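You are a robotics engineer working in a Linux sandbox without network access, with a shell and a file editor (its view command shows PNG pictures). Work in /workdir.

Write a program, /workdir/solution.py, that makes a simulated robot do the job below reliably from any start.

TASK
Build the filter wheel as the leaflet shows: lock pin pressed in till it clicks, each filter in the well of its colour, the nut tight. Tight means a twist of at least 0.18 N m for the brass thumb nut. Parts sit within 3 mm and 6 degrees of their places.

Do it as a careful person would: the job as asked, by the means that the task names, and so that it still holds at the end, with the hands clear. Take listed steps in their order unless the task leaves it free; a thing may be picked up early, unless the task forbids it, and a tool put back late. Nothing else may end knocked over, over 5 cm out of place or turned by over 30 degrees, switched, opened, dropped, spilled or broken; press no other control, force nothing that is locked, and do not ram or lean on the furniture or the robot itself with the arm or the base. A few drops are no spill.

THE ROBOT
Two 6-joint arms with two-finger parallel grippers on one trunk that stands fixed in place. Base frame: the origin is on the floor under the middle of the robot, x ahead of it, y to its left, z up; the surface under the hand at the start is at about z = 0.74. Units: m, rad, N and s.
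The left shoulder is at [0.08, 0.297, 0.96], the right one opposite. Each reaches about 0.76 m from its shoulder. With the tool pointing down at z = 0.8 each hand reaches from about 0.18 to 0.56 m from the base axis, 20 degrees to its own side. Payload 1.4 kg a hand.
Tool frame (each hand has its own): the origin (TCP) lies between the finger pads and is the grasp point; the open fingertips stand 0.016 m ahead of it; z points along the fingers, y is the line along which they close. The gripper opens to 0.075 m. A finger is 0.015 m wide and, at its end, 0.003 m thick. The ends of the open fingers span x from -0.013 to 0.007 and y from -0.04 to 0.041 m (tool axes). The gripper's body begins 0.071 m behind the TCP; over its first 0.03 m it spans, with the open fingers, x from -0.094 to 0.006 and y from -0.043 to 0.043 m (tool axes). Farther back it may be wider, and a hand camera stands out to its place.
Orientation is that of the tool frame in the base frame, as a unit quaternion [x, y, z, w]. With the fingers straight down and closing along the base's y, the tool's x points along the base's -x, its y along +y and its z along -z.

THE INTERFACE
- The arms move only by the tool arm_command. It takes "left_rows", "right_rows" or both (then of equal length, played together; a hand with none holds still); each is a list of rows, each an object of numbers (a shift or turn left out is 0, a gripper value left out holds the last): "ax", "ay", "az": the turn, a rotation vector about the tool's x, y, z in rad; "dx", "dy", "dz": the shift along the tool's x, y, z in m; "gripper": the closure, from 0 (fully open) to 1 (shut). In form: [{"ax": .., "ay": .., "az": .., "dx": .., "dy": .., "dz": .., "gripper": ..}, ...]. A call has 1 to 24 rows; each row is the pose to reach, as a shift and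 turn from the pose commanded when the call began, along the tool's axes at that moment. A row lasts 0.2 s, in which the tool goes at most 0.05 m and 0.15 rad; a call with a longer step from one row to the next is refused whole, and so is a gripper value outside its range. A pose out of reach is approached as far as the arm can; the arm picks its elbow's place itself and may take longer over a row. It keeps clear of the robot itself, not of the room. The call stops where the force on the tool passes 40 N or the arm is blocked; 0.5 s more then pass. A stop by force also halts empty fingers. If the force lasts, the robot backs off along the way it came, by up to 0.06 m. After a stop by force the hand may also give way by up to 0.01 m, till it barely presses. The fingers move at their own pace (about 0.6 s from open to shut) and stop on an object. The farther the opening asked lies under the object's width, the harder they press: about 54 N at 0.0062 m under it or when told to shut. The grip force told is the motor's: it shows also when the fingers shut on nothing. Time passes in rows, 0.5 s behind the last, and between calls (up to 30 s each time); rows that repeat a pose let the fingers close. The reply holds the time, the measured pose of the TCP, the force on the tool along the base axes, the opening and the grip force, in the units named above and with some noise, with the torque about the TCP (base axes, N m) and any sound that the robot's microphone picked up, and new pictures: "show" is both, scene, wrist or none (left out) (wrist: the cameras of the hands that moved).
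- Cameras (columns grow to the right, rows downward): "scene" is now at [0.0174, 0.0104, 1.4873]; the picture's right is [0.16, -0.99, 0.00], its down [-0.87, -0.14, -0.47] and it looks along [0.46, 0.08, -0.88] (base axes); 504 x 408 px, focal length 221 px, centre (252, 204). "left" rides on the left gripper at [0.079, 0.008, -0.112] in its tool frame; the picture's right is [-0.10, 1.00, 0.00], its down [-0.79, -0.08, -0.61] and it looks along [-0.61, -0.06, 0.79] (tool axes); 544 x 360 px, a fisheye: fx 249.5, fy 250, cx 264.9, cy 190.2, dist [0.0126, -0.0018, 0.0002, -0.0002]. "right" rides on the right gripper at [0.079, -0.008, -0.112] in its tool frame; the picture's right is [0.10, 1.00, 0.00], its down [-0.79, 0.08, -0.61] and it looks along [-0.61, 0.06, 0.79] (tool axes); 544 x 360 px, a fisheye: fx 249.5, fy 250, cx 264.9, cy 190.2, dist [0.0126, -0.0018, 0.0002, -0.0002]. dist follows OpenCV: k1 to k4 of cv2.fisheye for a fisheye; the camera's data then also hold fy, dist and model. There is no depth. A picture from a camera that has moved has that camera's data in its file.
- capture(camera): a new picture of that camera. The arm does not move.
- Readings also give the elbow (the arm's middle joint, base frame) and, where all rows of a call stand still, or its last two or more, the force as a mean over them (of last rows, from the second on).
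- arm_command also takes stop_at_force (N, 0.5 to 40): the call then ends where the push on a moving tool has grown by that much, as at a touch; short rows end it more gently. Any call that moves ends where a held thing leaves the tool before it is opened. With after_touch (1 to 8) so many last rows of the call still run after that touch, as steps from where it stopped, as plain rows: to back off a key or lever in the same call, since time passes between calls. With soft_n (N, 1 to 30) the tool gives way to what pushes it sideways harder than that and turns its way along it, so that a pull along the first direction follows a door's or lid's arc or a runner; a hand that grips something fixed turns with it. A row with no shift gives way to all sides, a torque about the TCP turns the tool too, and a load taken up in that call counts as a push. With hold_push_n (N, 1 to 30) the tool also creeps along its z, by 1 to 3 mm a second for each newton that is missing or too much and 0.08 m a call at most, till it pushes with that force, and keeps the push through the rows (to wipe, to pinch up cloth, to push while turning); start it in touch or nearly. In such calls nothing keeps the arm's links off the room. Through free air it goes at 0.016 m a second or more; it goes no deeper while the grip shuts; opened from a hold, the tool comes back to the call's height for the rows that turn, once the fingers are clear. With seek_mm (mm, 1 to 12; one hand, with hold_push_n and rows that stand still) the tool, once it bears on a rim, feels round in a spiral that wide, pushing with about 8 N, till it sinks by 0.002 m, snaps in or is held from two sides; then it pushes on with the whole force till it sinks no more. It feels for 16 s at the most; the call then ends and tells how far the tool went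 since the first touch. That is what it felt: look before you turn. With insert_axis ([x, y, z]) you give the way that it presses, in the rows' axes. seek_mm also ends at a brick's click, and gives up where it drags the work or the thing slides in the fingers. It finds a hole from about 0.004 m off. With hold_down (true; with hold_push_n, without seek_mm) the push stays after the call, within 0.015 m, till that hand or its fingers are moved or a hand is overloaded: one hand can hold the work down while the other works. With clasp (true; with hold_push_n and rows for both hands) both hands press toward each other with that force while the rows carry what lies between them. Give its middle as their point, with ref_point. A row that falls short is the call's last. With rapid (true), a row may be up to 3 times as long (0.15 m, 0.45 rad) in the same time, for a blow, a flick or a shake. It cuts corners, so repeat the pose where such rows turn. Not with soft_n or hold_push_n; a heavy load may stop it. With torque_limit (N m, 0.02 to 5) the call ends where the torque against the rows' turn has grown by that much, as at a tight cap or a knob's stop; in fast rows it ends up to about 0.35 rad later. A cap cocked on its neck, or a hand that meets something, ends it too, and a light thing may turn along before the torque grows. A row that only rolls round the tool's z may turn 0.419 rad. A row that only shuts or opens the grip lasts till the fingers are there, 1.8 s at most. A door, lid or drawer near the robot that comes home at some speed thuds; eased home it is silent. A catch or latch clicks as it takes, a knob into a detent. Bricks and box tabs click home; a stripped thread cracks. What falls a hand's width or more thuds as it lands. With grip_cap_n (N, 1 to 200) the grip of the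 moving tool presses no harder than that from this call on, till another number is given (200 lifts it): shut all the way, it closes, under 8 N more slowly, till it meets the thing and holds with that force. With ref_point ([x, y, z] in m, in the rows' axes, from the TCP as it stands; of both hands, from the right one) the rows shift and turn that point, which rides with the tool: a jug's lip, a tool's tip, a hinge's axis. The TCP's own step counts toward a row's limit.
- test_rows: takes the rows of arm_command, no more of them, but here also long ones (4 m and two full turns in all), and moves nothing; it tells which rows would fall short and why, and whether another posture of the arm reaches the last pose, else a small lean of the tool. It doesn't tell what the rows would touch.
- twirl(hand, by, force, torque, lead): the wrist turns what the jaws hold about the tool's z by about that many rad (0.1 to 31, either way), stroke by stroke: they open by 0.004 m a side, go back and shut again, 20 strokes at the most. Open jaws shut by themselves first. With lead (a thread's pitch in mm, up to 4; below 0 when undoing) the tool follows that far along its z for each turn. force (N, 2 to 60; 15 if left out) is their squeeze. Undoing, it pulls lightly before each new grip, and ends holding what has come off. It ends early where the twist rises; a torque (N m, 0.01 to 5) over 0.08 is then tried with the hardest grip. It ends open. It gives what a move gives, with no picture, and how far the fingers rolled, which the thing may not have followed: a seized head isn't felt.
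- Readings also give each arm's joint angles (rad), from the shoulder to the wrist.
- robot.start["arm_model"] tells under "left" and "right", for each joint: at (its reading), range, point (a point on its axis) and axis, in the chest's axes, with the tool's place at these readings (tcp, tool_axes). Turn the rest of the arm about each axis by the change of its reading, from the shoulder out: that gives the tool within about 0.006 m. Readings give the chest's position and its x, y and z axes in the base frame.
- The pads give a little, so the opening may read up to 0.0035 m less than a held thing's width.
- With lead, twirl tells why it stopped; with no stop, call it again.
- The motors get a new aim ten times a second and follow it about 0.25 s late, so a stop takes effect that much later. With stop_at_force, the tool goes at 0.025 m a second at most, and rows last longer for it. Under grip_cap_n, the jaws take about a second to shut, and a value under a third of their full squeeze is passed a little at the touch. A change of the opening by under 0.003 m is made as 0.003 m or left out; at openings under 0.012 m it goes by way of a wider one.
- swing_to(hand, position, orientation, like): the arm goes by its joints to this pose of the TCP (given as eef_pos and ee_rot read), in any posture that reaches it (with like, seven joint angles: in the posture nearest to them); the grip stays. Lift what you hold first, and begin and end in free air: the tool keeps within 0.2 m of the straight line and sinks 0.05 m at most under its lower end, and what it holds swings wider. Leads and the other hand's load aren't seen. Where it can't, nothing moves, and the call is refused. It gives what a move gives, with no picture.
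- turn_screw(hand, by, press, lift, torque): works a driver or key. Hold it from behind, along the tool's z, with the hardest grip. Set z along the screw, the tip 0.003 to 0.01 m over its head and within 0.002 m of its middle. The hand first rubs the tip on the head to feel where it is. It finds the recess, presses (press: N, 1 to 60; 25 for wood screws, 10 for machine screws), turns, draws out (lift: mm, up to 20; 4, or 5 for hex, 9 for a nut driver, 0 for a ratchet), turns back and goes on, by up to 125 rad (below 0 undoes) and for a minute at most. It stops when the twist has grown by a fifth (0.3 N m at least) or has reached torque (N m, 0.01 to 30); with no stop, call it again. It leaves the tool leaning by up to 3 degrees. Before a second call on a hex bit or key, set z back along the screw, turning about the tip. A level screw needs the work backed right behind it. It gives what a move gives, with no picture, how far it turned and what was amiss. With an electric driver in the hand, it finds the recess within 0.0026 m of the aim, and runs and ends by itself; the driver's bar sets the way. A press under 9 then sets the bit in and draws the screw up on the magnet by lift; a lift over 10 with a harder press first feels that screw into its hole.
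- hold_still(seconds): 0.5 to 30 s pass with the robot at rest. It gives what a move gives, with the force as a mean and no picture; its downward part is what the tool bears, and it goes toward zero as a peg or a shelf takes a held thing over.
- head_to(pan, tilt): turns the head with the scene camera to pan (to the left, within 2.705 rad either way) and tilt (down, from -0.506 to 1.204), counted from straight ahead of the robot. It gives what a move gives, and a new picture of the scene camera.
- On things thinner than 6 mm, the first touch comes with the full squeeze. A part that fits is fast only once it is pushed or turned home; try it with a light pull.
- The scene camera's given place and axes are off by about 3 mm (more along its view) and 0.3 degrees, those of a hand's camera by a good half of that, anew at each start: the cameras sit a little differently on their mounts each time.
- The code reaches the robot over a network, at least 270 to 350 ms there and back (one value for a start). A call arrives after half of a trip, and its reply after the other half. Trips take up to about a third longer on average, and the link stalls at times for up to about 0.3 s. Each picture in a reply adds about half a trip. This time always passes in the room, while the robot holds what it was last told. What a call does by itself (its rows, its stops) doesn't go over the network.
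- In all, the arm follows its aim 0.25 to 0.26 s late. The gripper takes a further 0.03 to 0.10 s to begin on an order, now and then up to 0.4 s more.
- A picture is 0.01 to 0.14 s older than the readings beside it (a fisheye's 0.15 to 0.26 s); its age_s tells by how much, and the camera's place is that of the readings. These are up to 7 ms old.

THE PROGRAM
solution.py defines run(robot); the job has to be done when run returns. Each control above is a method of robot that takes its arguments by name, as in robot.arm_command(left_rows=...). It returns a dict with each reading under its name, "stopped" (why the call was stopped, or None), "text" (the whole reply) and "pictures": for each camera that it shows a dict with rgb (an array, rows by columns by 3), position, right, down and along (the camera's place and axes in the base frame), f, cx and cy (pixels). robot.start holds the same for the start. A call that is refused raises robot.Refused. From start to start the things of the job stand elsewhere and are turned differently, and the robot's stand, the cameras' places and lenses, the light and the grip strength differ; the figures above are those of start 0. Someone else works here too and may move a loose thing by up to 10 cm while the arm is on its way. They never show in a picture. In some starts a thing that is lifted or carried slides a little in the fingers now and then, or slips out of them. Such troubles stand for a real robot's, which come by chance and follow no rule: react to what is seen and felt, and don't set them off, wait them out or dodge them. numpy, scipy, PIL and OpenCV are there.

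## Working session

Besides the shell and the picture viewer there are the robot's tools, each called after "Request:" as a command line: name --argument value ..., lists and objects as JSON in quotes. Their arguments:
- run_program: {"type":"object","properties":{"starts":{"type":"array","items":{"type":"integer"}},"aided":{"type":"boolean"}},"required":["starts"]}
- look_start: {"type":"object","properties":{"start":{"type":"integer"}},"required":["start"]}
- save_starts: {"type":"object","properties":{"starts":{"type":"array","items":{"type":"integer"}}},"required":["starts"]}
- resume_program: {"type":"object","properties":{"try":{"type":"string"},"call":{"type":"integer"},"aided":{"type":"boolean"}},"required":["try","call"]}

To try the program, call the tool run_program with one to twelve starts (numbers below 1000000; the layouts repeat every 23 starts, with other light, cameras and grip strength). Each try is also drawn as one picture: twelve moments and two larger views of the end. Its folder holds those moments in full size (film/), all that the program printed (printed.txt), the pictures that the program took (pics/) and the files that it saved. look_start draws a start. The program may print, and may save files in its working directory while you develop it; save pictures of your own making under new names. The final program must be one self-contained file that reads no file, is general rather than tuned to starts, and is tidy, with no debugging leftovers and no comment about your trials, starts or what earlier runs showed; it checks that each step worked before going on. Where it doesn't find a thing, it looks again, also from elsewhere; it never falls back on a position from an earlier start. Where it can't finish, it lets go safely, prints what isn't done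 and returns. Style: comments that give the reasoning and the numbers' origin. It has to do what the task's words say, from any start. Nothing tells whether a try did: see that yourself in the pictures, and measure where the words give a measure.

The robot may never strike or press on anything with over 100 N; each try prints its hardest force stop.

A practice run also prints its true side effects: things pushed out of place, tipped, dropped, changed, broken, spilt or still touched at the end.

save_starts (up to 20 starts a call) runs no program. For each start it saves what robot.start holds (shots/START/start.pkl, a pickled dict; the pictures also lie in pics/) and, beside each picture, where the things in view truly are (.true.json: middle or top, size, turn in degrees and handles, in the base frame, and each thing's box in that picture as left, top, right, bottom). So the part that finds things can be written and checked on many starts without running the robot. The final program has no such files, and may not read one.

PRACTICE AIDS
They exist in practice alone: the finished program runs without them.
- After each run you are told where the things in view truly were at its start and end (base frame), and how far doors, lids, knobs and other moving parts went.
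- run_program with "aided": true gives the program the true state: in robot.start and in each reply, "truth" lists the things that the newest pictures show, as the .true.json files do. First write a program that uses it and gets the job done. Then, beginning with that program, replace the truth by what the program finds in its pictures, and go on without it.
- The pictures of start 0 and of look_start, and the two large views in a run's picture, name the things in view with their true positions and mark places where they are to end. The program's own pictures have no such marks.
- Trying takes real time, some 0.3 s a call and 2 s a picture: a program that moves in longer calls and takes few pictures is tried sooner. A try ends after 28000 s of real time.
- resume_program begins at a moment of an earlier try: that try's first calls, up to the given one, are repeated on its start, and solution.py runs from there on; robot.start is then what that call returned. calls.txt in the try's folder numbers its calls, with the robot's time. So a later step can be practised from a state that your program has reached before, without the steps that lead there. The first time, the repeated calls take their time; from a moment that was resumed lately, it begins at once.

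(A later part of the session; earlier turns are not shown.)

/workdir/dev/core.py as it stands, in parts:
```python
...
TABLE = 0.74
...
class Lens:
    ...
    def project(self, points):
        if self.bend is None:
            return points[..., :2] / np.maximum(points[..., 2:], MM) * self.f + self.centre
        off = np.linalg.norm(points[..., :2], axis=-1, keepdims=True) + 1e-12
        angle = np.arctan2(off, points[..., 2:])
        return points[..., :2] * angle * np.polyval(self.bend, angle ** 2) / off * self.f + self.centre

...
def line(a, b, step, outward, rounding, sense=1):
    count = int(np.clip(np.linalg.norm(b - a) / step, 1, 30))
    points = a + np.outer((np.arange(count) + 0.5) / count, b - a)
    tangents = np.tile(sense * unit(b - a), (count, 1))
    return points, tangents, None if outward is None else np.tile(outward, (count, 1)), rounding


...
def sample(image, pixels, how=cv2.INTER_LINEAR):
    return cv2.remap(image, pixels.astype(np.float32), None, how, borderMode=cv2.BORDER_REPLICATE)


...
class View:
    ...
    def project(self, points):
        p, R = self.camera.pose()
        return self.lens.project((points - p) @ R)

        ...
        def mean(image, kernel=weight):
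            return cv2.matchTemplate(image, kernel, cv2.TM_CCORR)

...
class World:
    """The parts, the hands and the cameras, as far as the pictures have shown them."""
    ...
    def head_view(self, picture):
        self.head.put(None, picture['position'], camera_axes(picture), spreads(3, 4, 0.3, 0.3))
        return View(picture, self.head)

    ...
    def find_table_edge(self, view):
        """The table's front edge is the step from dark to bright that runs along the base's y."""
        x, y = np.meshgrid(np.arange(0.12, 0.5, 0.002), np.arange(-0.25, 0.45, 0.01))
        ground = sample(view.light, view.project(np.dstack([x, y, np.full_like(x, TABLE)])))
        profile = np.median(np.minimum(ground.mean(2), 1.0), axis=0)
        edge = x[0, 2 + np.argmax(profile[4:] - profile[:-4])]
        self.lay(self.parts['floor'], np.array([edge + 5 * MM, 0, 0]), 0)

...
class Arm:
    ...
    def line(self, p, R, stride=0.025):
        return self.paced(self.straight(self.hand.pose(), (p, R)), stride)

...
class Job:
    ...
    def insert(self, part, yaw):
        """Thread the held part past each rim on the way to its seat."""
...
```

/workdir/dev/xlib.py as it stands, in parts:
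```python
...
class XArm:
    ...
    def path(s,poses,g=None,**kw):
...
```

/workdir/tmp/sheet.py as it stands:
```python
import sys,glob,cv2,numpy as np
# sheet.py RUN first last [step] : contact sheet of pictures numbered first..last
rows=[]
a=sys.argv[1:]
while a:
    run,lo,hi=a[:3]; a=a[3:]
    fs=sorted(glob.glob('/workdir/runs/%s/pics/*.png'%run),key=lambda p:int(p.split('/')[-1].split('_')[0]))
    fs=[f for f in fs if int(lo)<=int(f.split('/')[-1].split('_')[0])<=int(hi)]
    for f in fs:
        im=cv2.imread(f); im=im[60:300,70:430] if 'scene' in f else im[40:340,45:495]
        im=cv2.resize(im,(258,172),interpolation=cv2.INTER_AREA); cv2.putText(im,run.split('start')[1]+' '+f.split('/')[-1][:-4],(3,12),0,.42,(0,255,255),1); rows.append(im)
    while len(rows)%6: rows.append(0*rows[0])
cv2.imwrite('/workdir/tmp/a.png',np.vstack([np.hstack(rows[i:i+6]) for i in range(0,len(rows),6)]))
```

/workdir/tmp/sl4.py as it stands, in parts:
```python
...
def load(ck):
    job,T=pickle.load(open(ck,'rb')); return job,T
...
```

```bash
cd /workdir; python tmp/sheet.py 074_start118 143 154 074_start118 236 244 074_start118 264 274 074_start118 385 394 074_start118 533 541 074_start118 575 584 074_start118 719 728; python - <<'EOF'
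import json,sys,glob,numpy as np
sys.path.insert(0,'dev'); from core import *
np.set_printoptions(precision=1,suppress=True)
for n in (575,576,577,580,582,584,591,592,593,596,607,608,609,612,719,720,721,724,726):
    c=json.load(open(glob.glob('runs/074_start118/pics/%03d_right.json'%n)[0]))
    print(n,np.array(c['position'])*1e3,np.array(c['along'])*100,[k for k in c if n==575])
EOF
sed -n 500,520p runs/074_start118/calls.txt | tr '\n' ';'; awk '/^class Hand/,/^class World/' src/c_vision.py
```

```text
575 [ 539.2 -149.1  834.1] [91.2 40.8 -4.2] ['position', 'right', 'down', 'along', 'f', 'cx', 'cy', 'fy', 'dist', 'model', 'age_s']
576 [ 539.5 -150.2  800.1] [91.4 40.4 -4.4] []
577 [ 538.8 -152.3  769.5] [91.6 39.8 -5.1] []
580 [ 532.6 -147.7  802.6] [91.1 40.8 -5.4] []
582 [ 394.1 -213.  1016. ] [ 67.   30.3 -67.8] []
584 [ 460.1 -182.6  897.3] [ 77.5  33.3 -53.7] []
591 [525.7 -99.  836.1] [99.6  6.9 -5.2] []
592 [527.1 -98.2 800.8] [99.7  6.8 -4.6] []
593 [525.6 -98.3 771.4] [99.7  6.3 -5.3] []
596 [519.  -96.5 801.1] [99.6  7.2 -5.6] []
607 [ 582.4 -207.4  834.4] [59.7 80.1 -3.4] []
608 [ 581.1 -205.6  797.8] [59.  80.6 -4.1] []
609 [ 582.4 -205.5  771.8] [58.9 80.7 -3.6] []
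612 [ 575.4 -203.9  799.4] [58.4 81.  -4.7] []
719 [ 516.8 -125.6  851.7] [ 90.5  39.9 -14.7] []
720 [ 516.6 -124.9  816.3] [ 90.5  39.9 -14.8] []
721 [ 515.5 -125.4  786.7] [ 90.3  40.1 -15.6] []
724 [ 507.8 -123.3  817.3] [ 89.8  40.6 -16.8] []
726 [ 425.4 -173.9  961.2] [ 65.1  33.  -68.3] []
500 1884.0 s arm_command;501 1887.7 s arm_command;502 1889.6 s arm_command;503 1891.0 s arm_command;504 1893.7 s arm_command;505 1895.9 s arm_command;506 1900.3 s arm_command;507 1904.7 s arm_command;508 1909.1 s arm_command;509 1913.5 s arm_command;510 1919.5 s arm_command;511 1924.2 s arm_command;512 1926.6 s arm_command;513 1928.4 s arm_command;514 1930.8 s arm_command;515 1933.8 s arm_command;516 1937.7 s arm_command;517 1939.7 s arm_command;518 1942.5 s arm_command;519 1946.8 s arm_command;520 1950.6 s arm_command;class Hand:
    """The true pose of a tool. The arm's mount is off a little, and each joint is off from its
    reading by a constant, by a sag that goes with its load, and by a rest that changes as the
    arm moves (play, mostly)."""

    OFFSET = np.array([12, 18, 18, 45, 30, 50]) * 1e-3      # the 2 to 6 degrees sit in the wrist
    SAG = np.array([0, 0.4, 1.8, 8, 1, 0]) * 1e-3           # rad per N m of Chain.loads
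    REST = np.array([2.5, 1.5, 2.5, 2.5, 1.5, 1.5]) * 1e-3
    name = 'hand'

    def __init__(self, belief, start, side):
        self.belief, self.side, self.chain = belief, side, Chain(start, side)
        self.slot = belief.add(np.r_[self.OFFSET, 0.5 * self.SAG + 5e-4, self.REST])
        self.mount = Frame(belief, None, self.chain.shoulder, np.eye(3),
                           np.array([10 * MM, 4 * MM, 4 * MM, 0.005, 0.015, 0]))
        # At the start the tool's pose is known from the arm's model, to more digits than it reads.
        self.q, self.push, picture = self.chain.home, np.zeros(6), start['pictures'][side]
        self.lens_at = self.chain.tool.T @ (picture['position'] - self.chain.tcp)
        self.lens_axes = self.chain.tool.T @ camera_axes(picture)
        self.camera = Frame(belief, self, self.lens_at, self.lens_axes, spreads(1.6, 1.8, 0.15, 0.15))
        self.middle, self.span = np.array([-0.02, 0, -0.03]), 0.2
        self.read(start)

    def read(self, reply, aim=None):
        # Angles and quaternion come rounded to about 0.1 degrees; a picture's axes are finer.
        picture = (reply.get('pictures') or {}).get(self.side)
        angles = np.array(reply[self.side + '_joint angles'])[Chain.JOINTS]
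        R = camera_axes(picture) @ self.lens_axes.T if picture else self.chain.forward(angles)[1]
        q = self.chain.inverse(np.array(reply[self.side + '_eef_pos']), R, bend=0)[0]
        keep = np.full(6, np.exp(-np.linalg.norm(q - self.q) / 1.0))
        keep[0] *= np.exp(-abs(q[0] - self.q[0]) / 0.01)    # the base joint has play both ways
        # What a joint lags behind its aim, beyond its friction, is a push, and that bends the arm too.
        lag = np.zeros(6) if aim is None else aim - q
        push = Chain.STIFF * (lag - np.clip(lag, -abs(Chain.STICK), abs(Chain.STICK)))
        self.belief.fade(self.slot[12:], keep * np.exp(-np.linalg.norm(push - self.push) / 5), self.REST)
        self.q, self.push, self.torque = q, push, self.chain.loads(q) - push
        self.opening = reply[self.side + '_opening']
        self.solids = hand_shape(self.opening)

    def error(self, torque):
        offset, sag, rest = self.belief.x[self.slot].reshape(3, 6)
        return offset + (self.SAG + sag) * torque + rest

    def pose_at(self, q, torque=None):
        p, R = self.chain.forward(q + self.error(self.chain.loads(q) if torque is None else torque))[:2]
        origin, axes = self.mount.pose()
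        return origin + axes @ (p - self.chain.shoulder), axes @ R

    def pose(self):
        return self.pose_at(self.q, self.torque)

    def joints_for(self, p, R):
        """The joint readings at which the tool truly has this pose, and their margin."""
        origin, axes = self.mount.pose()
        q, margin = self.chain.inverse(self.chain.shoulder + (p - origin) @ axes, axes.T @ R)
        q = q - self.error(self.chain.loads(q))
        return q, min(margin, np.min(q - self.chain.low), np.min(self.chain.high - q))

    def jacobian(self, at):
        joints = self.chain.forward(self.q + self.error(self.torque))[2]
        joints[:3] -= skew(at - self.pose()[0]) @ joints[3:]
        J = self.mount.jacobian(at)
        J[:, self.slot] = np.hstack([joints, joints * self.torque, joints])
        return J


def camera_axes(picture):
    axes = np.array([picture['right'], picture['down'], picture['along']], float).T
    return Rotation.from_matrix(axes).as_matrix()


def cast(scene, eye, rays):
    """Trace rays into a list of (body, place, axes): distance, colour, and index of the body."""
    depth, colour = np.full(len(rays), np.inf), np.ones((len(rays), 3))
    owner = np.full(len(rays), -1)
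    for k, (body, p, R) in enumerate(scene):
        origin, local = (eye - p) @ R, rays @ R
        if not passing(origin, local, body).size:
            continue
        for solid in body.solids:
            some = passing(origin, local, solid)
            if some.size:
                reach, normals = solid.hit(origin, local[some])
                first = reach < depth[some]
                some = some[first]
                depth[some], owner[some] = reach[first], k
                colour[some] = np.outer(np.interp(normals[first] @ R[2], (-1, 0, 1), (0.1, 0.35, 1)), solid.colour)
    return depth, colour, owner


def passing(origin, rays, thing):
    """Which rays pass through a thing's bounding sphere."""
    offset = thing.middle - origin
    square = offset @ offset - thing.span ** 2
    return np.flatnonzero(rays @ offset > (np.sqrt(square) if square > 0 else -np.inf))


def sample(image, pixels, how=cv2.INTER_LINEAR):
    return cv2.remap(image, pixels.astype(np.float32), None, how, borderMode=cv2.BORDER_REPLICATE)


def blur(image, sigma):
    return cv2.GaussianBlur(image, (0, 0), sigma)


def features(colour):
    """Log brightness and two log colour ratios: a shadow or a colour cast only shifts them."""
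    mix = np.array([[1, 1, 1], [2.5, -2.5, 0], [1.25, 1.25, -2.5]]).T / 3
    floor = 0.05 + 0.08 * colour.max(-1, keepdims=True)
    return (np.log(colour + floor) @ mix).astype(np.float32)


def outlines(image):
    """The direction of each edge as a doubled angle, of a length that goes to 1 with its contrast.
    Metal may be brighter or darker than what is behind it; this is the same either way."""
    slopes = (cv2.Sobel(image, cv2.CV_32F, *order, scale=1 / 8) for order in ((1, 0), (0, 1)))
    gx, gy = (slope - blur(slope, 2) for slope in slopes)       # a shadow's even slope is no edge
    xx, yy, xy = (blur(np.sum(term, axis=2), 0.7) for term in (gx * gx, gy * gy, gx * gy))
    return np.dstack([xx - yy, 2 * xy]) / (xx + yy + 0.025 ** 2)[..., None]


class View:
    """A picture, and the frame of the camera that took it."""

    def __init__(self, picture, camera):
        self.camera, self.lens = camera, Lens(picture)
        # Blur mixes light, not its code, so edges are measured in linear light.
        light = (np.asarray(picture['rgb'], np.float32) / 255) ** 2.2
        self.size = np.array(light.shape[1::-1])
        # The table is the largest bright surface; its colour serves as white.
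        flat = light[::4, ::4].reshape(-1, 3)
        ranked = flat[np.argsort(flat.sum(1))]
        white = np.median(ranked[int(0.7 * len(flat)):int(0.95 * len(flat))], axis=0)
        self.light = light / white
        self.features = features(self.light)

    def project(self, points):
        p, R = self.camera.pose()
        return self.lens.project((points - p) @ R)

    def rays(self, pixels):
        return self.lens.rays(pixels) @ self.camera.pose()[1].T

    def inside(self, pixels):
        ok = np.all((pixels > 3) & (pixels < self.size - 4), axis=-1)
        if self.lens.bend is not None:      # the fisheye's corners are black
            ok &= np.linalg.norm(pixels - self.lens.centre, axis=-1) < 258
        return ok

    def slopes(self, points):
        """Pixels per metre at these points: one 2 x 3 matrix each."""
        moved = self.project(points[:, None] + np.vstack([np.zeros(3), 1e-5 * np.eye(3)]))
        return (moved[:, 1:] - moved[:, :1]).transpose(0, 2, 1) / 1e-5

    def sensitivity(self, body, points, slopes):
        """How the belief's errors move points of a body along directions of the picture."""
        origin = body.pose()[0]
        relative = body.jacobian(origin) - self.camera.jacobian(origin)
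        return np.hstack([slopes, np.cross(points - origin, slopes)]) @ relative

    def template(self, scene, k, absent=False):
        """Render the scene's k-th body, and what rides on it, with a rim of its surroundings;
        or, if absent, the same patch without it.

        Gives the pixel grid, features, weights, and the share of the body that can be seen."""
        body, p, R = scene[k]
        eye = self.camera.pose()[0]
        ring = np.array([polar(1.15 * body.span, angle * DEG) for angle in range(15, 360, 30)])
        middle = p + R @ body.middle
        toward = unit(middle - eye)
        across = unit(np.cross(toward, self.camera.pose()[1][:, 0]))
        outline = self.project(middle + ring[:, :2] @ [across, np.cross(toward, across)])
        low, high = np.maximum(outline.min(0) - 3, -30), np.minimum(outline.max(0) + 3, self.size + 30)
        if np.any(high - low < 6) or toward @ self.camera.pose()[1][:, 2] < 0:
            return None
        step = max(1, int(np.ceil(max(high - low) / 64)))
        grid = np.stack(np.meshgrid(*[np.arange(int(a), b, step) for a, b in zip(low, high)]), -1)
        rays = self.rays(grid.reshape(-1, 2))
        _, colour, owner = cast(scene, eye, rays)
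        owner = owner.reshape(grid.shape[:2])
        usable = self.inside(grid) & ~np.isnan(colour[:, 0]).reshape(owner.shape)
        riders = [i for i, thing in enumerate(scene) if i == k or getattr(thing[0], 'parent', None) is body]
        own = np.isin(owner, riders) & usable
        whole = np.sum(cast(scene[k:k + 1], eye, rays)[2] == 0)
        if own.sum() < 12:
            return None
        rim = 2 * int(np.clip(0.15 * np.sqrt(own.sum()), 2, 4)) + 1
        weight = cv2.dilate(own.astype(np.uint8), np.ones((rim, rim))) * usable
        hand = np.isin(owner, [i for i, thing in enumerate(scene) if thing[0].name == 'hand'])
        weight *= 1 - cv2.dilate(hand.astype(np.uint8), np.ones((3, 3)))
        if absent:
            colour = cast([thing for i, thing in enumerate(scene) if i not in riders], eye, rays)[1]
        looks = features(blur(np.nan_to_num(colour, nan=0.1).reshape(*owner.shape, 3), 0.7))
        return grid, looks, weight.astype(np.float32), own.sum() / whole

    def evidence(self, scene, k):
        """Other things may look like the k-th body: only what it explains beyond them counts."""
        drawn = [self.template(scene, k, absent) for absent in (False, True)]
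        present, absent = (self.match(*d[:3], 2)[0].max() if d else 0 for d in drawn)
        return present - max(absent, 0) ** 2

    def match(self, grid, looks, weight, reach, shaded=True):
        """Agreement (-1 to 1) of a template with the picture, for each shift up to reach px."""
        step = grid[0, 1, 0] - grid[0, 0, 0]
        count = int(np.ceil(reach / step))
        spans = [grid[0, 0, i] + step * np.arange(-count, grid.shape[1 - i] + count) for i in (0, 1)]
        patch = sample(blur(self.features, 0.4 * step) if step > 1 else self.features,
                       np.stack(np.meshgrid(*spans), -1))
        weight = weight / (weight.sum() + 1e-6)

        def mean(image, kernel=weight):
            return cv2.matchTemplate(image, kernel, cv2.TM_CCORR)

        def likeness(seen, drawn, level=0.0):
            power = mean(np.sum(seen ** 2, axis=2)) - level + np.sum(weight * np.sum(drawn ** 2, axis=2))
            return 2 * mean(seen, drawn * weight[..., None]) / (power + 1e-3)

        lines = outlines(looks)
        agreement = likeness(outlines(patch), lines * np.linalg.norm(lines, axis=2, keepdims=True))
        if shaded:
            level = sum(mean(plane) ** 2 for plane in cv2.split(patch))
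            agreement = (2 * agreement + likeness(patch, looks - np.tensordot(weight, looks, 2), level)) / 3
        shifts = step * np.arange(-count, count + 1)
        return agreement, np.stack(np.meshgrid(shifts, shifts), -1)

    def edges(self, scene, k):
        """Points on the visible edges of the scene's k-th body, in its own axes, with their
        tangents and the step in colour to be expected across them."""
        body, p, R = scene[k]
        eye = self.camera.pose()[0]
        origin = (eye - p) @ R
        pixel = max(np.linalg.norm(body.middle - origin), 0.12) / self.lens.f[0]
        found = []
        for solid in body.solids:
            for points, tangents, outward, rounding in solid.curves(4 * pixel):
                sight = unit(points - origin)
                side = unit(np.cross(sight, tangents))
                if outward is None:     # a wall's outline: where the line of sight grazes it
                    back = rounding / np.linalg.norm(np.cross(points - origin, tangents), axis=1)[:, None]
                    side = side * np.sqrt(np.maximum(1 - back ** 2, 0)) - back * np.cross(tangents, side)
                else:                   # a rounded edge: its outline if it has one, else its middle
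                    facing = np.sum(side * outward, axis=1, keepdims=True)
                    side = np.where(np.abs(facing) > 0.7, side * np.sign(facing), outward)
                slack = np.full((len(points), 1), 0 if outward is None else rounding)
                found.append(np.hstack([points + rounding * side, tangents, slack]))
        points, tangents, slack = np.split(np.vstack(found), [3, 6], axis=1)
        world = p + points @ R.T
        pixels, normals, _ = self.across(world, tangents @ R.T)
        aside = normals * (1.2 + 0.5 * slack / pixel)
        depth, colour, _ = cast(scene, eye, self.rays(np.vstack([pixels, pixels - aside, pixels + aside])))
        _, before, after = np.split(colour, 3)
        contrast = np.linalg.norm(np.sqrt(after) - np.sqrt(before), axis=1)
        keep = depth[:len(points)] > np.linalg.norm(world - eye, axis=1) - 1.5 * MM - 1.5 * slack[:, 0]
        keep &= self.inside(pixels) & (contrast > 0.2)
        return points[keep], tangents[keep], unit(after - before)[keep]

    def across(self, points, tangents):
        """Pixels of edge points, the edge's normals there, and pixels per metre along those."""
        slopes = self.slopes(points)
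        normals = unit(np.einsum('nij,nj->ni', slopes, tangents))[:, ::-1] * [-1, 1]
        return self.project(points), normals, np.einsum('ni,nij->nj', normals, slopes)

    def measure(self, body, points, tangents, steps, reach):
        """Find the edges within reach px: sensitivities, misses in px, and trust (0 to 1)."""
        p, R = body.pose()
        world = p + points @ R.T
        pixels, normals, slopes = self.across(world, tangents @ R.T)
        offsets = np.arange(-reach - 1, reach + 1.01, 0.25)
        track = pixels[:, None] + offsets[:, None] * normals[:, None]
        along = (normals[:, ::-1] * [-1, 1])[:, None]
        profile = sum(sample(self.light, track + k * along, cv2.INTER_CUBIC) for k in (-1, 0, 1)) / 3
        rise = np.einsum('nsc,nc->ns', profile[:, 4:] - profile[:, :-4], steps)
        if body.name == 'washer':       # bright steel, or dull grey
            rise = np.abs(rise)
        before, peak, after = rise[:, :-2], rise[:, 1:-1], rise[:, 2:]
        offsets = offsets[3:-3]
        score = np.where((peak >= before) & (peak > after), peak, 0) * np.exp(-(offsets / reach) ** 2)
        best = np.arange(len(points)), score.argmax(1)
        a, b, c = before[best], peak[best], after[best]
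        miss = offsets[best[1]] + 0.125 * np.clip((a - c) / (a - 2 * b + c - 1e-9), -1, 1)
        if body.span < 0.06:    # blur would pass for a change of size, so its distance is left alone
            sight = unit(p + R @ body.middle - self.camera.pose()[0])
            slopes = slopes - np.outer(slopes @ sight, sight)
        # Grain grows about as the root of the brightness.
        strength = np.maximum(b, 0) * (score[best] > 0) / np.sqrt(np.abs(profile).mean((1, 2)) + 0.02)
        return self.sensitivity(body, world, slopes), miss, np.clip(strength / 0.25 - 0.2, 0, 1)


Find = namedtuple('Find', 'score place yaw tilt')


class World:
```

View /workdir/tmp/a.png

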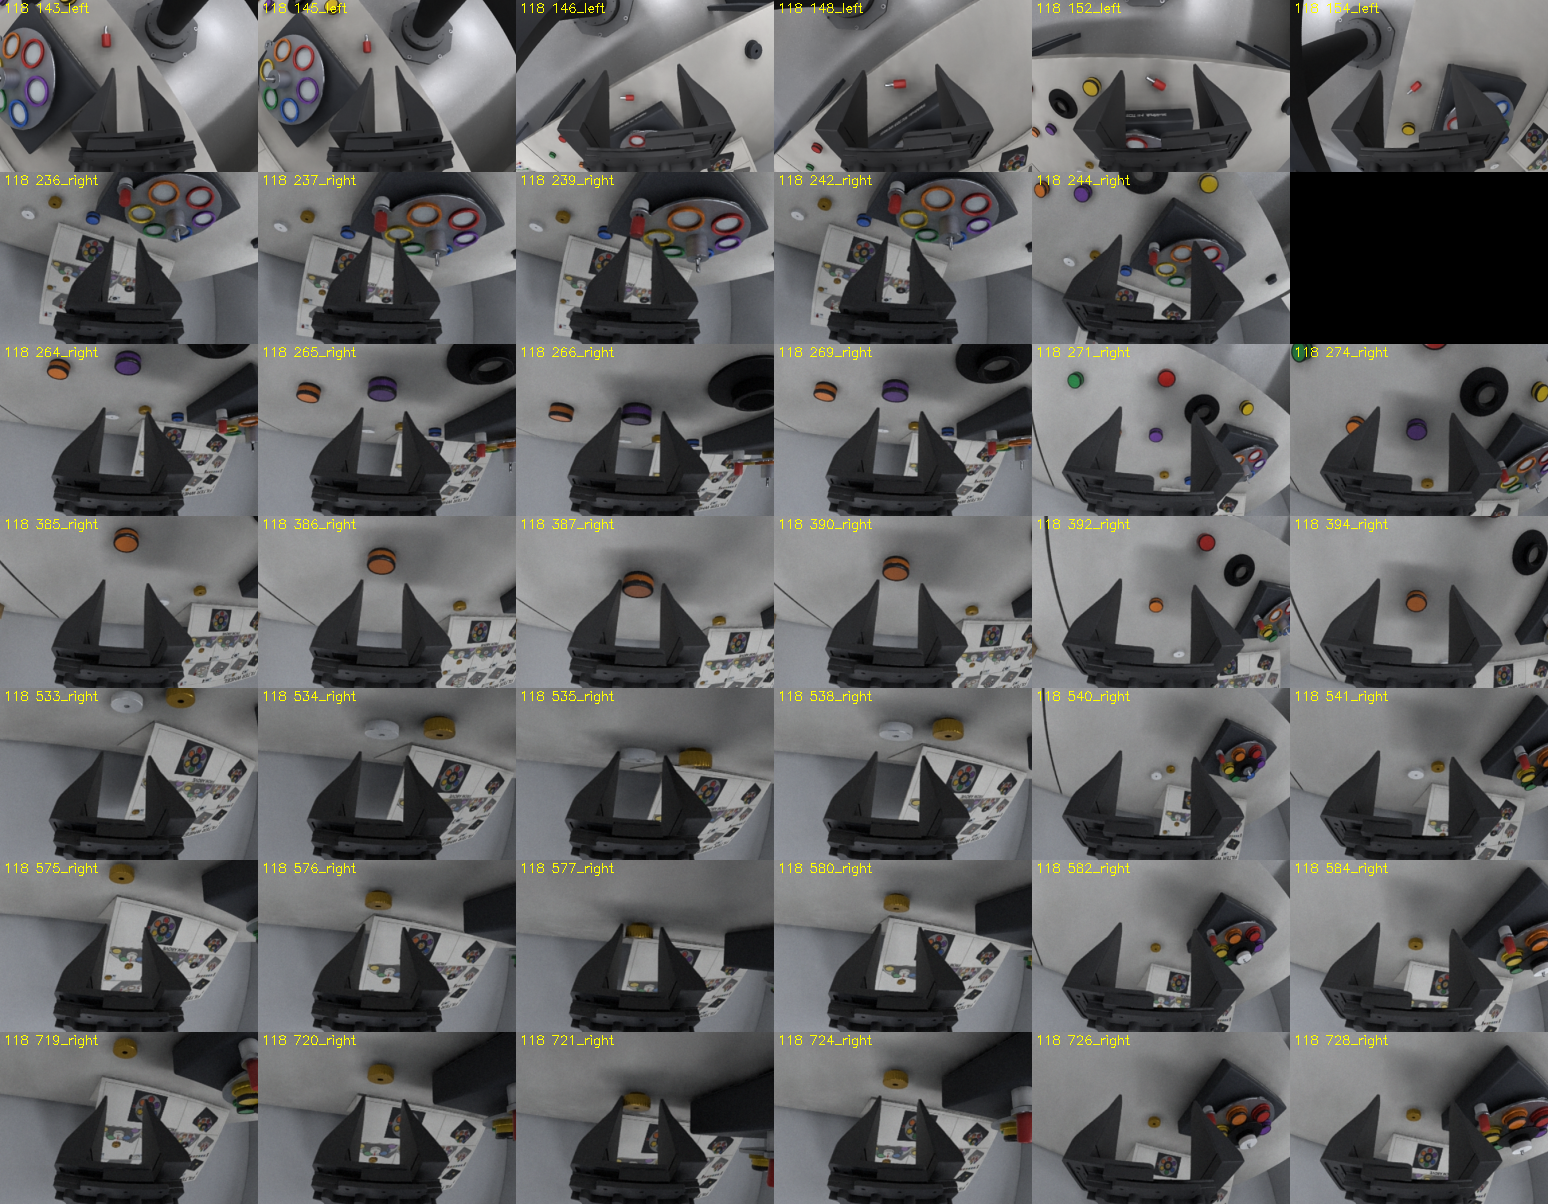

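```bash
cd /workdir; cat > tmp/edge.py <<'EOF'
import sys,glob,json,pickle,cv2,numpy as np
sys.path.insert(0,'/workdir/dev'); from core import *
start=pickle.load(open(sorted(glob.glob('/workdir/shots/*/start.pkl'))[0],'rb'))
W=World(start); res={}; ims=[]
def pic(f):
    c=json.load(open(f[:-3]+'json')); c['rgb']=cv2.imread(f)[...,::-1].copy(); return c
for d in sorted(glob.glob('/workdir/runs/0[5-7]*_start*')):
    fs=sorted(glob.glob(d+'/pics/00[1-9]_scene.png'))
    if not fs or json.load(open(fs[0][:-3]+'json'))['along'][1]>.1 or 'start' not in d: continue
    s=int(d.split('start')[-1]); v=W.head_view(pic(fs[0])); W.find_table_edge(v); e=W.parts['floor'].p[0]
    res.setdefault(s%23,{})[s]=round(e*1e3)
    if s in(122,99,115):
        x,y=np.meshgrid(np.arange(.10,.5,.002),np.arange(-.25,.45,.002)); g=sample(v.light,v.project(np.dstack([x,y,np.full_like(x,TABLE)])))
        im=(np.clip(g/1.5,0,1)**.45*255).astype(np.uint8)[...,::-1].copy(); cv2.line(im,(int((e-.1)/.002),0),(int((e-.1)/.002),30),(0,0,255)); ims.append(cv2.resize(im,None,fx=2,fy=2))
        print(s,np.median(np.minimum(g.mean(2),1),axis=0)[::4].round(2))
for k in sorted(res): print(k,res[k])
cv2.imwrite('/workdir/tmp/b.png',np.hstack(ims))
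EOF
OMP_NUM_THREADS=1 python tmp/edge.py
```

```text
99 [0.2  0.21 0.22 0.21 0.22 0.22 0.22 0.22 0.22 0.23 0.23 0.24 0.19 0.18
 0.19 0.18 0.19 0.18 0.18 0.17 0.18 0.17 0.17 0.16 0.13 0.85 1.   1.
 1.   1.   1.   1.   1.   1.   1.   1.   1.   1.   1.   1.   1.   1.
 1.   1.   1.   1.   1.   1.   1.   1.  ]
115 [0.2  0.2  0.2  0.21 0.21 0.21 0.21 0.21 0.21 0.21 0.21 0.23 0.28 0.28
 0.28 0.28 0.27 0.27 0.27 0.26 0.26 0.26 0.26 0.24 0.4  1.   1.   1.
 1.   1.   1.   1.   1.   1.   1.   1.   1.   1.   1.   1.   1.   1.
 0.97 0.79 0.61 0.67 0.62 0.54 0.52 0.6 ]
122 [0.05 0.05 0.05 0.05 0.05 0.05 0.05 0.05 0.05 0.04 0.04 0.08 0.37 0.34
 0.35 0.35 0.35 0.33 0.33 0.33 0.32 0.32 0.32 0.29 0.25 0.47 0.55 0.58
 0.6  0.63 0.63 0.67 0.67 0.69 0.54 0.54 0.58 0.6  0.63 0.67 0.71 0.71
 0.72 0.69 0.7  0.7  0.67 0.63 0.7  0.7 ]
0 {92: 301, 115: 297}
1 {93: 253, 116: 245}
2 {94: 301, 117: 293}
3 {95: 349, 118: 351, 141: 347}
4 {96: 355, 119: 349}
5 {97: 301, 120: 301}
6 {98: 347, 121: 355}
7 {99: 303, 122: 195}
8 {100: 295, 123: 303}
9 {101: 251, 124: 251}
10 {102: 349}
11 {103: 303}
12 {104: 349}
13 {82: 295, 105: 303}
14 {83: 351, 106: 347, 129: 349}
15 {84: 351, 107: 347}
16 {108: 347}
17 {86: 297, 109: 295}
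18 {87: 297, 110: 301}
19 {88: 301, 111: 303}
20 {89: 301, 112: 297, 135: 295}
21 {90: 351, 113: 355}
22 {91: 249, 114: 251}
```

View /workdir/tmp/b.png

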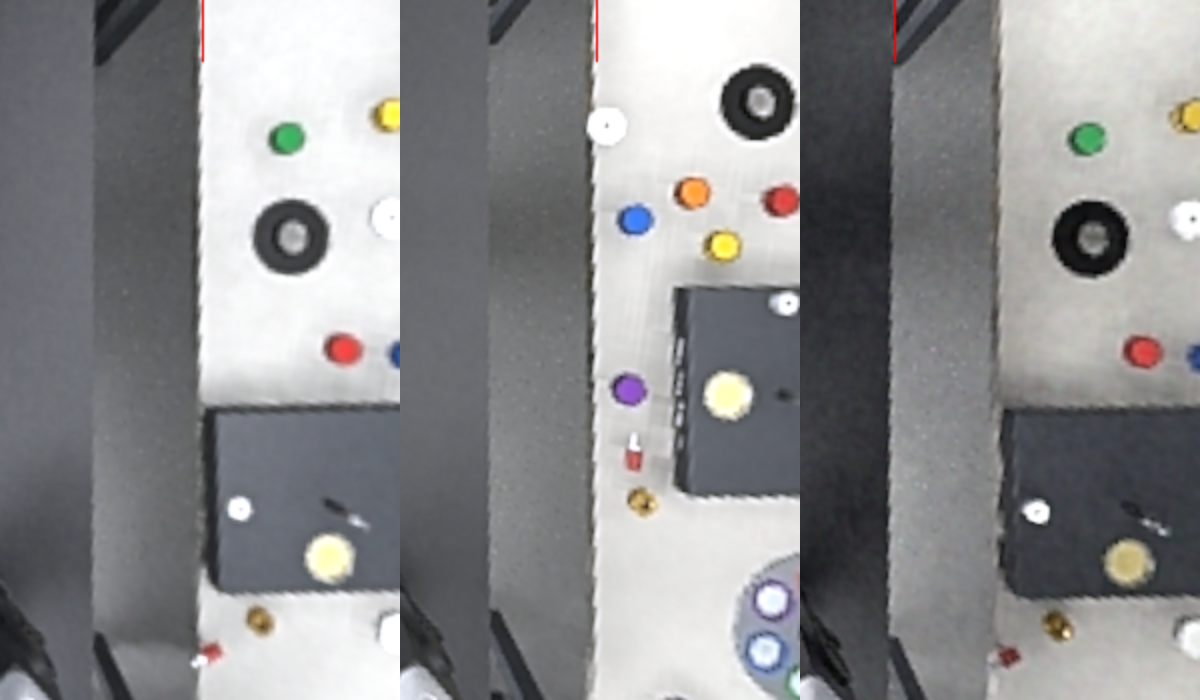

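```bash
cd /workdir && wc -l src/*.py && cat tmp/edge.py && grep -n "find_table_edge" -r src && sed -n '/def find_table_edge/,/^    def /p' src/c_vision.py
```

```text
   177 src/a_geom.py
   216 src/b_shapes.py
   684 src/c_vision.py
   217 src/d_arm.py
   228 src/e_plan.py
   626 src/f_job.py
  2148 total
import sys,glob,json,pickle,cv2,numpy as np
sys.path.insert(0,'/workdir/dev'); from core import *
start=pickle.load(open(sorted(glob.glob('/workdir/shots/*/start.pkl'))[0],'rb'))
W=World(start); res={}; ims=[]
def pic(f):
    c=json.load(open(f[:-3]+'json')); c['rgb']=cv2.imread(f)[...,::-1].copy(); return c
for d in sorted(glob.glob('/workdir/runs/0[5-7]*_start*')):
    fs=sorted(glob.glob(d+'/pics/00[1-9]_scene.png'))
    if not fs or json.load(open(fs[0][:-3]+'json'))['along'][1]>.1 or 'start' not in d: continue
    s=int(d.split('start')[-1]); v=W.head_view(pic(fs[0])); W.find_table_edge(v); e=W.parts['floor'].p[0]
    res.setdefault(s%23,{})[s]=round(e*1e3)
    if s in(122,99,115):
        x,y=np.meshgrid(np.arange(.10,.5,.002),np.arange(-.25,.45,.002)); g=sample(v.light,v.project(np.dstack([x,y,np.full_like(x,TABLE)])))
        im=(np.clip(g/1.5,0,1)**.45*255).astype(np.uint8)[...,::-1].copy(); cv2.line(im,(int((e-.1)/.002),0),(int((e-.1)/.002),30),(0,0,255)); ims.append(cv2.resize(im,None,fx=2,fy=2))
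        print(s,np.median(np.minimum(g.mean(2),1),axis=0)[::4].round(2))
for k in sorted(res): print(k,res[k])
cv2.imwrite('/workdir/tmp/b.png',np.hstack(ims))
src/c_vision.py:548:    def find_table_edge(self, view):
src/c_vision.py:559:            self.find_table_edge(view)
    def find_table_edge(self, view):
        """The table's front edge is the step from dark to bright that runs along the base's y."""
        x, y = np.meshgrid(np.arange(0.12, 0.5, 0.002), np.arange(-0.25, 0.45, 0.01))
        ground = sample(view.light, view.project(np.dstack([x, y, np.full_like(x, TABLE)])))
        profile = np.median(np.minimum(ground.mean(2), 1.0), axis=0)
        edge = x[0, 2 + np.argmax(profile[4:] - profile[:-4])]
        self.lay(self.parts['floor'], np.array([edge + 5 * MM, 0, 0]), 0)

    def survey(self, view):
```

```bash
cd /workdir && cat src/d_arm.py
```

```text
# ---------------------------------------------------------------- moving an arm

def finger_points(opening, levels):
    """Points around the two fingers at these z of the tool's axes; levels and points are in mm."""
    half, points = opening / 2 / MM, []
    for z in levels:
        thick = max(5.7 - 0.176 * z, 3.1 - 0.412 * z)
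        back = max(0.895 * z - 19.3, 4.3 * z - 66.2)
        for x in np.linspace(back, 6.6, 2 + int((6.6 - back) / 9)):
            points += [(x, s * y, z) for s in (-1, 1) for y in (half, half + thick)]
    return points


def hull(opening):
    """Spheres (x, y, z, radius) that trace the outside of a hand, in the tool's axes."""
    spheres = [(*point, 0) for point in finger_points(opening, (16.8, 13.8, 8, 1, -6, -14, -23, -33, -45, -57))]
    # The rack that drives the fingers; the body; the camera on its bracket; the wrist.
    spheres += itertools.product((-94, -75), np.linspace(-43, 43, 7), (-54, -68), [0])
    spheres += itertools.product(np.linspace(-82, -6, 5), np.linspace(-33, 33, 4), (-83, -103), [14])
    spheres += [(x, y, z, r) for x, z, r in ((82, -114, 24), (50, -125, 22), (20, -125, 22)) for y in (-8, 8)]
    spheres += [(-44, 0, z, 55) for z in (-150, -190, -230)]
    return np.array(spheres) * MM


def shaken(rows):
    """Keep the joints shaking on a way, or their friction would lead the hand off it."""
    return [q + 1.5 * Chain.STICK * (-1) ** k for k, q in enumerate(rows[:-1])] + [rows[-1]]


class Arm:
    """Drives one hand. The poses that it is given are true ones, as the belief has them."""

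    def __init__(self, robot, world, side):
        self.robot, self.world, self.side = robot, world, side
        self.hand = world.hands[side]
        self.chain = self.hand.chain
        self.aim = self.hand.q.copy()       # the commanded pose, as joint angles
        self.droop = np.zeros(3)            # how far the tool stays behind it with the present load
        self.held, self.parked, self.adrift, self.failed = None, False, False, []
        self.reply, self.told, self.view, self.seen = None, '', None, {}

    def take(self, reply):
        self.reply, self.told = reply, self.told + reply['text']
        self.hand.read(reply, None if reply['stopped'] else self.aim)
        self.adrift |= bool(reply['stopped']) or 'out of reach' in reply['text']
        if reply['stopped']:
            self.aim = self.hand.q.copy()
        if self.held:
            if self.hand.opening < GRIPS[self.held.name].width - 6 * MM:
                raise Lost(self.let_go(), 'has slipped from the fingers')
            self.world.belief.loosen(self.held.slot, 0.1 * self.held.loose)
        picture = (reply.get('pictures') or {}).get(self.side)
        if picture:
            self.view = View(picture, self.hand.camera)
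            self.seen = self.world.observe(self.view)

    def let_go(self):
        """The part in the hand stays behind, about where it is now."""
        part, self.held, self.droop = self.held, None, np.zeros(3)
        part.loose = spreads(4, 4, 8, 4)
        part.attach(self.world.table, 0.4 * part.loose)
        return part

    def send(self, path, opening=None, look=False, **options):
        """Play a list of joint vectors, one a row. Tells whether they were played to the end."""
        # A fisheye picture is up to 0.26 s old and the arm 0.26 s late: two rows let it settle.
        path, self.parked, self.told = list(path) + [path[-1]] * 2 * look, False, ''
        for first in range(0, len(path), 24):
            p, R = self.chain.forward(self.aim)[:2]
            rows = []
            for q in path[first:first + 24]:
                place, axes = self.chain.forward(q)[:2]
                step = np.r_[(place - p) @ R, rotvec(R.T @ axes)]
                rows.append(dict(zip(('dx', 'dy', 'dz', 'ax', 'ay', 'az'), step.tolist())))
            if opening is not None:
                rows[0]['gripper'] = float(np.clip(1 - opening / 0.075, 0, 1))
            show = {'show': 'wrist'} if look and first + 24 >= len(path) else {}
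            reply = self.robot.arm_command(**{self.side + '_rows': rows}, **show, **options)
            self.aim = q
            self.take(reply)
            if reply['stopped']:
                if 'torque_limit' in options:
                    return False
                raise Trouble(reply['stopped'])
        return True

    def stay(self, opening=None, look=False):
        """Stand still; four rows give the fingers the time to move."""
        self.send([self.aim] * (1 if opening is None else 4), opening, look)

    def anchor(self):
        """In free air: after a stop the commanded pose is only roughly known, so name it outright."""
        aim = np.clip(self.hand.q, self.chain.low + 0.01, self.chain.high - 0.01)
        p, R = self.chain.forward(aim)[:2]
        reply = self.robot.swing_to(hand=self.side, position=p.tolist(), like=np.insert(aim, 2, 0).tolist(),
                                    orientation=Rotation.from_matrix(R).as_quat().tolist())
        self.aim, self.adrift = aim, False
        self.take(reply)

    def shunned(self, p, R):
        """How often the hand has failed within about 3 cm and 20 degrees of this pose."""
        return sum(np.exp(-np.sum((p - place)[:2] ** 2) / 0.03 ** 2 - np.sum((R - axes) ** 2) / 0.5 ** 2)
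                   for place, axes in self.failed)

    def lag(self):
        return np.linalg.norm(self.chain.forward(self.aim)[0] - self.chain.forward(self.hand.q)[0])

    def pushing(self, q, force):
        """The aim that makes the soft joints push with this force on something that holds them at q."""
        return q + force @ self.chain.forward(q)[2][:3] / Chain.STIFF

    def joints(self, p, R):
        """The aim for a pose, with the weight of a held part made up for."""
        q = self.hand.joints_for(p + self.droop, R)[0]
        q = self.pushing(q, GRIPS[self.held.name].weight * EZ) if self.held else q
        return np.clip(q, self.chain.low + 0.01, self.chain.high - 0.01)

    def paced(self, corners, stride):
        """Rows from the aim through these joint vectors, none longer than stride. They start and
        end slowly: after an abrupt stop the soft arm overshoots by a quarter of its last step."""
        corners = np.array([self.aim, *corners])
        poses = [self.chain.forward(q)[:2] for q in corners]
        # A row may turn three times as many rad as it may go metres.
        costs = [max(np.linalg.norm(b[0] - a[0]), np.linalg.norm(rotvec(a[1].T @ b[1])) / 3) + 1e-9
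                 for a, b in zip(poses, poses[1:])]
        way, count = np.r_[0, np.cumsum(costs)], 4 + int(sum(costs) / stride) + int(min(sum(costs) / 0.03, 4))
        steps = np.minimum.reduce([np.arange(count) + 0.5, np.arange(count)[::-1] + 0.5, np.full(count, 4)])
        marks = way[-1] * np.cumsum(steps) / steps.sum()
        return list(np.array([np.interp(marks, way, column) for column in corners.T]).T)

    def straight(self, start, end):
        (p, R), turn = start, rotvec(end[1] @ start[1].T)
        count = 1 + int(max(np.linalg.norm(end[0] - p) / 0.02, np.linalg.norm(turn) / 0.08))
        return [self.joints(p + (end[0] - p) * k, rot(turn * k) @ R) for k in np.linspace(0, 1, count + 1)[1:]]

    def line(self, p, R, stride=0.025):
        return self.paced(self.straight(self.hand.pose(), (p, R)), stride)

    def easing(self, p, R):
        """Rows that end right at a pose: a shake that dies away leaves no joint stuck short of it."""
        rows = self.line(p, R)
        rows += [rows[-1]] * 9
        return rows[:-13] + [q + 3 * Chain.STICK * (-1) ** k * (1 - k / 12) for k, q in enumerate(rows[-13:])]

    def hover(self, p, R):
        """Ease to a pose in free air and look. Most of what the tool lacks is added to further aims."""
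        wanted = self.chain.forward(self.hand.joints_for(p, R)[0])[0]
        self.send(self.easing(p, R), look=True)
        self.droop += 0.8 * (wanted - self.chain.forward(self.hand.q)[0])
        self.droop = np.clip(self.droop, -8 * MM, 8 * MM)

    def rise(self, height, **options):
        p, R = self.hand.pose()
        self.send(self.line(p + height * EZ, R), **options)

    def bulk(self, opening):
        """Spheres around the hand and what it holds."""
        spheres = hull(opening)
        if self.held:
            p, R = self.held.local()
            rims = np.array([solid.at + polar(solid.radius, angle, z) for solid in self.held.solids
                             for z in (solid.low, solid.high) for angle in np.arange(0, 360, 30) * DEG])
            spheres = np.vstack([spheres, np.c_[p + rims @ R.T, np.zeros(len(rims))]])
        return spheres

    def travel(self, p, R, opening=None, look=False):
        """Rise, go round the shoulder, and come down. A part is carried no higher than it takes to
        clear things, so that it would not fall far; an empty hand keeps more distance."""
        world, start = self.world, self.hand.pose()
        spheres = self.bulk(max(self.hand.opening, opening or 0))
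        margin = (22 if self.held else 45) * MM
        floor = TABLE + (0.2 if not world.parts['lamp'].known else 0.03 if self.held else 0.08)
        first, last = self.joints(*start), self.joints(p, R)
        shares = np.linspace(0, 1, 2 + int(np.abs(last - first).max() / 0.04))
        places, turns = zip(*[self.hand.pose_at(first + k * (last - first)) for k in shares])
        places, apart = np.array(places), [self.held] if self.held else []
        for place, axes in zip(places, turns):
            place[2] = max(min(start[0][2], p[2]), floor - np.min(spheres[:, :3] @ axes[2] - spheres[:, 3]))
            while place[2] < TABLE + 0.3 and world.clearance(place, axes, spheres, *apart) < margin:
                place[2] += 5 * MM
        # Climb ahead of time, by 15 mm a step, and from and to the two ends.
        heights = np.r_[max(places[0, 2], start[0][2]), places[1:-1, 2], max(places[-1, 2], p[2])]
        steps = np.abs(np.arange(len(shares))[:, None] - np.arange(len(shares)))
        places[:, 2] = np.max(heights - 15 * MM * np.maximum(steps - 1, 0), axis=1)
        if places[0, 2] > start[0][2] + 4 * MM:
            self.rise(places[0, 2] - start[0][2])
        if self.adrift:
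            self.anchor()
        descend = places[-1, 2] > p[2] + 2 * MM
        self.send(self.paced([self.joints(*pose) for pose in zip(places[1:], turns[1:])], 0.035),
                  opening, look and not descend)
        if descend:
            self.send(self.line(p, R), look=look)
        if self.lag() > 35 * MM:        # friction accounts for up to 20 mm at full stretch
            self.adrift = True
            self.failed.append((p, R))
            raise Trouble('the hand falls short of its goal')

    def park(self):
        """Swing out to the arm's own side, out of the head camera's view of the table."""
        if not self.parked:
            away = 50 * DEG * np.sign(self.chain.shoulder[1])
            self.travel(self.chain.shoulder * [1, 1, 0] + polar(0.27, away, 1.0), attitude(away, 0))
            self.parked = True

    def vantage(self, point, distance, aside):
        """A pose from which the camera has a point in the middle of its picture, or None."""
        yaw = heading(point - self.chain.shoulder) + aside
        ways = itertools.product(np.arange(-10, 41, 10) * DEG, (1, 1.25, 1.5, 1.75, 2, 2.5))
        for lean, back in sorted(ways, key=lambda way: max(way[1], 1.5)):
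            R = attitude(yaw, lean)
            p = point - R @ (self.hand.lens_at + back * distance * self.hand.lens_axes[:, 2])
            if self.hand.joints_for(p, R)[1] > 0.1 and self.world.clearance(p, R, hull(0.075)) > 0.03:
                return p, R
        return None
```

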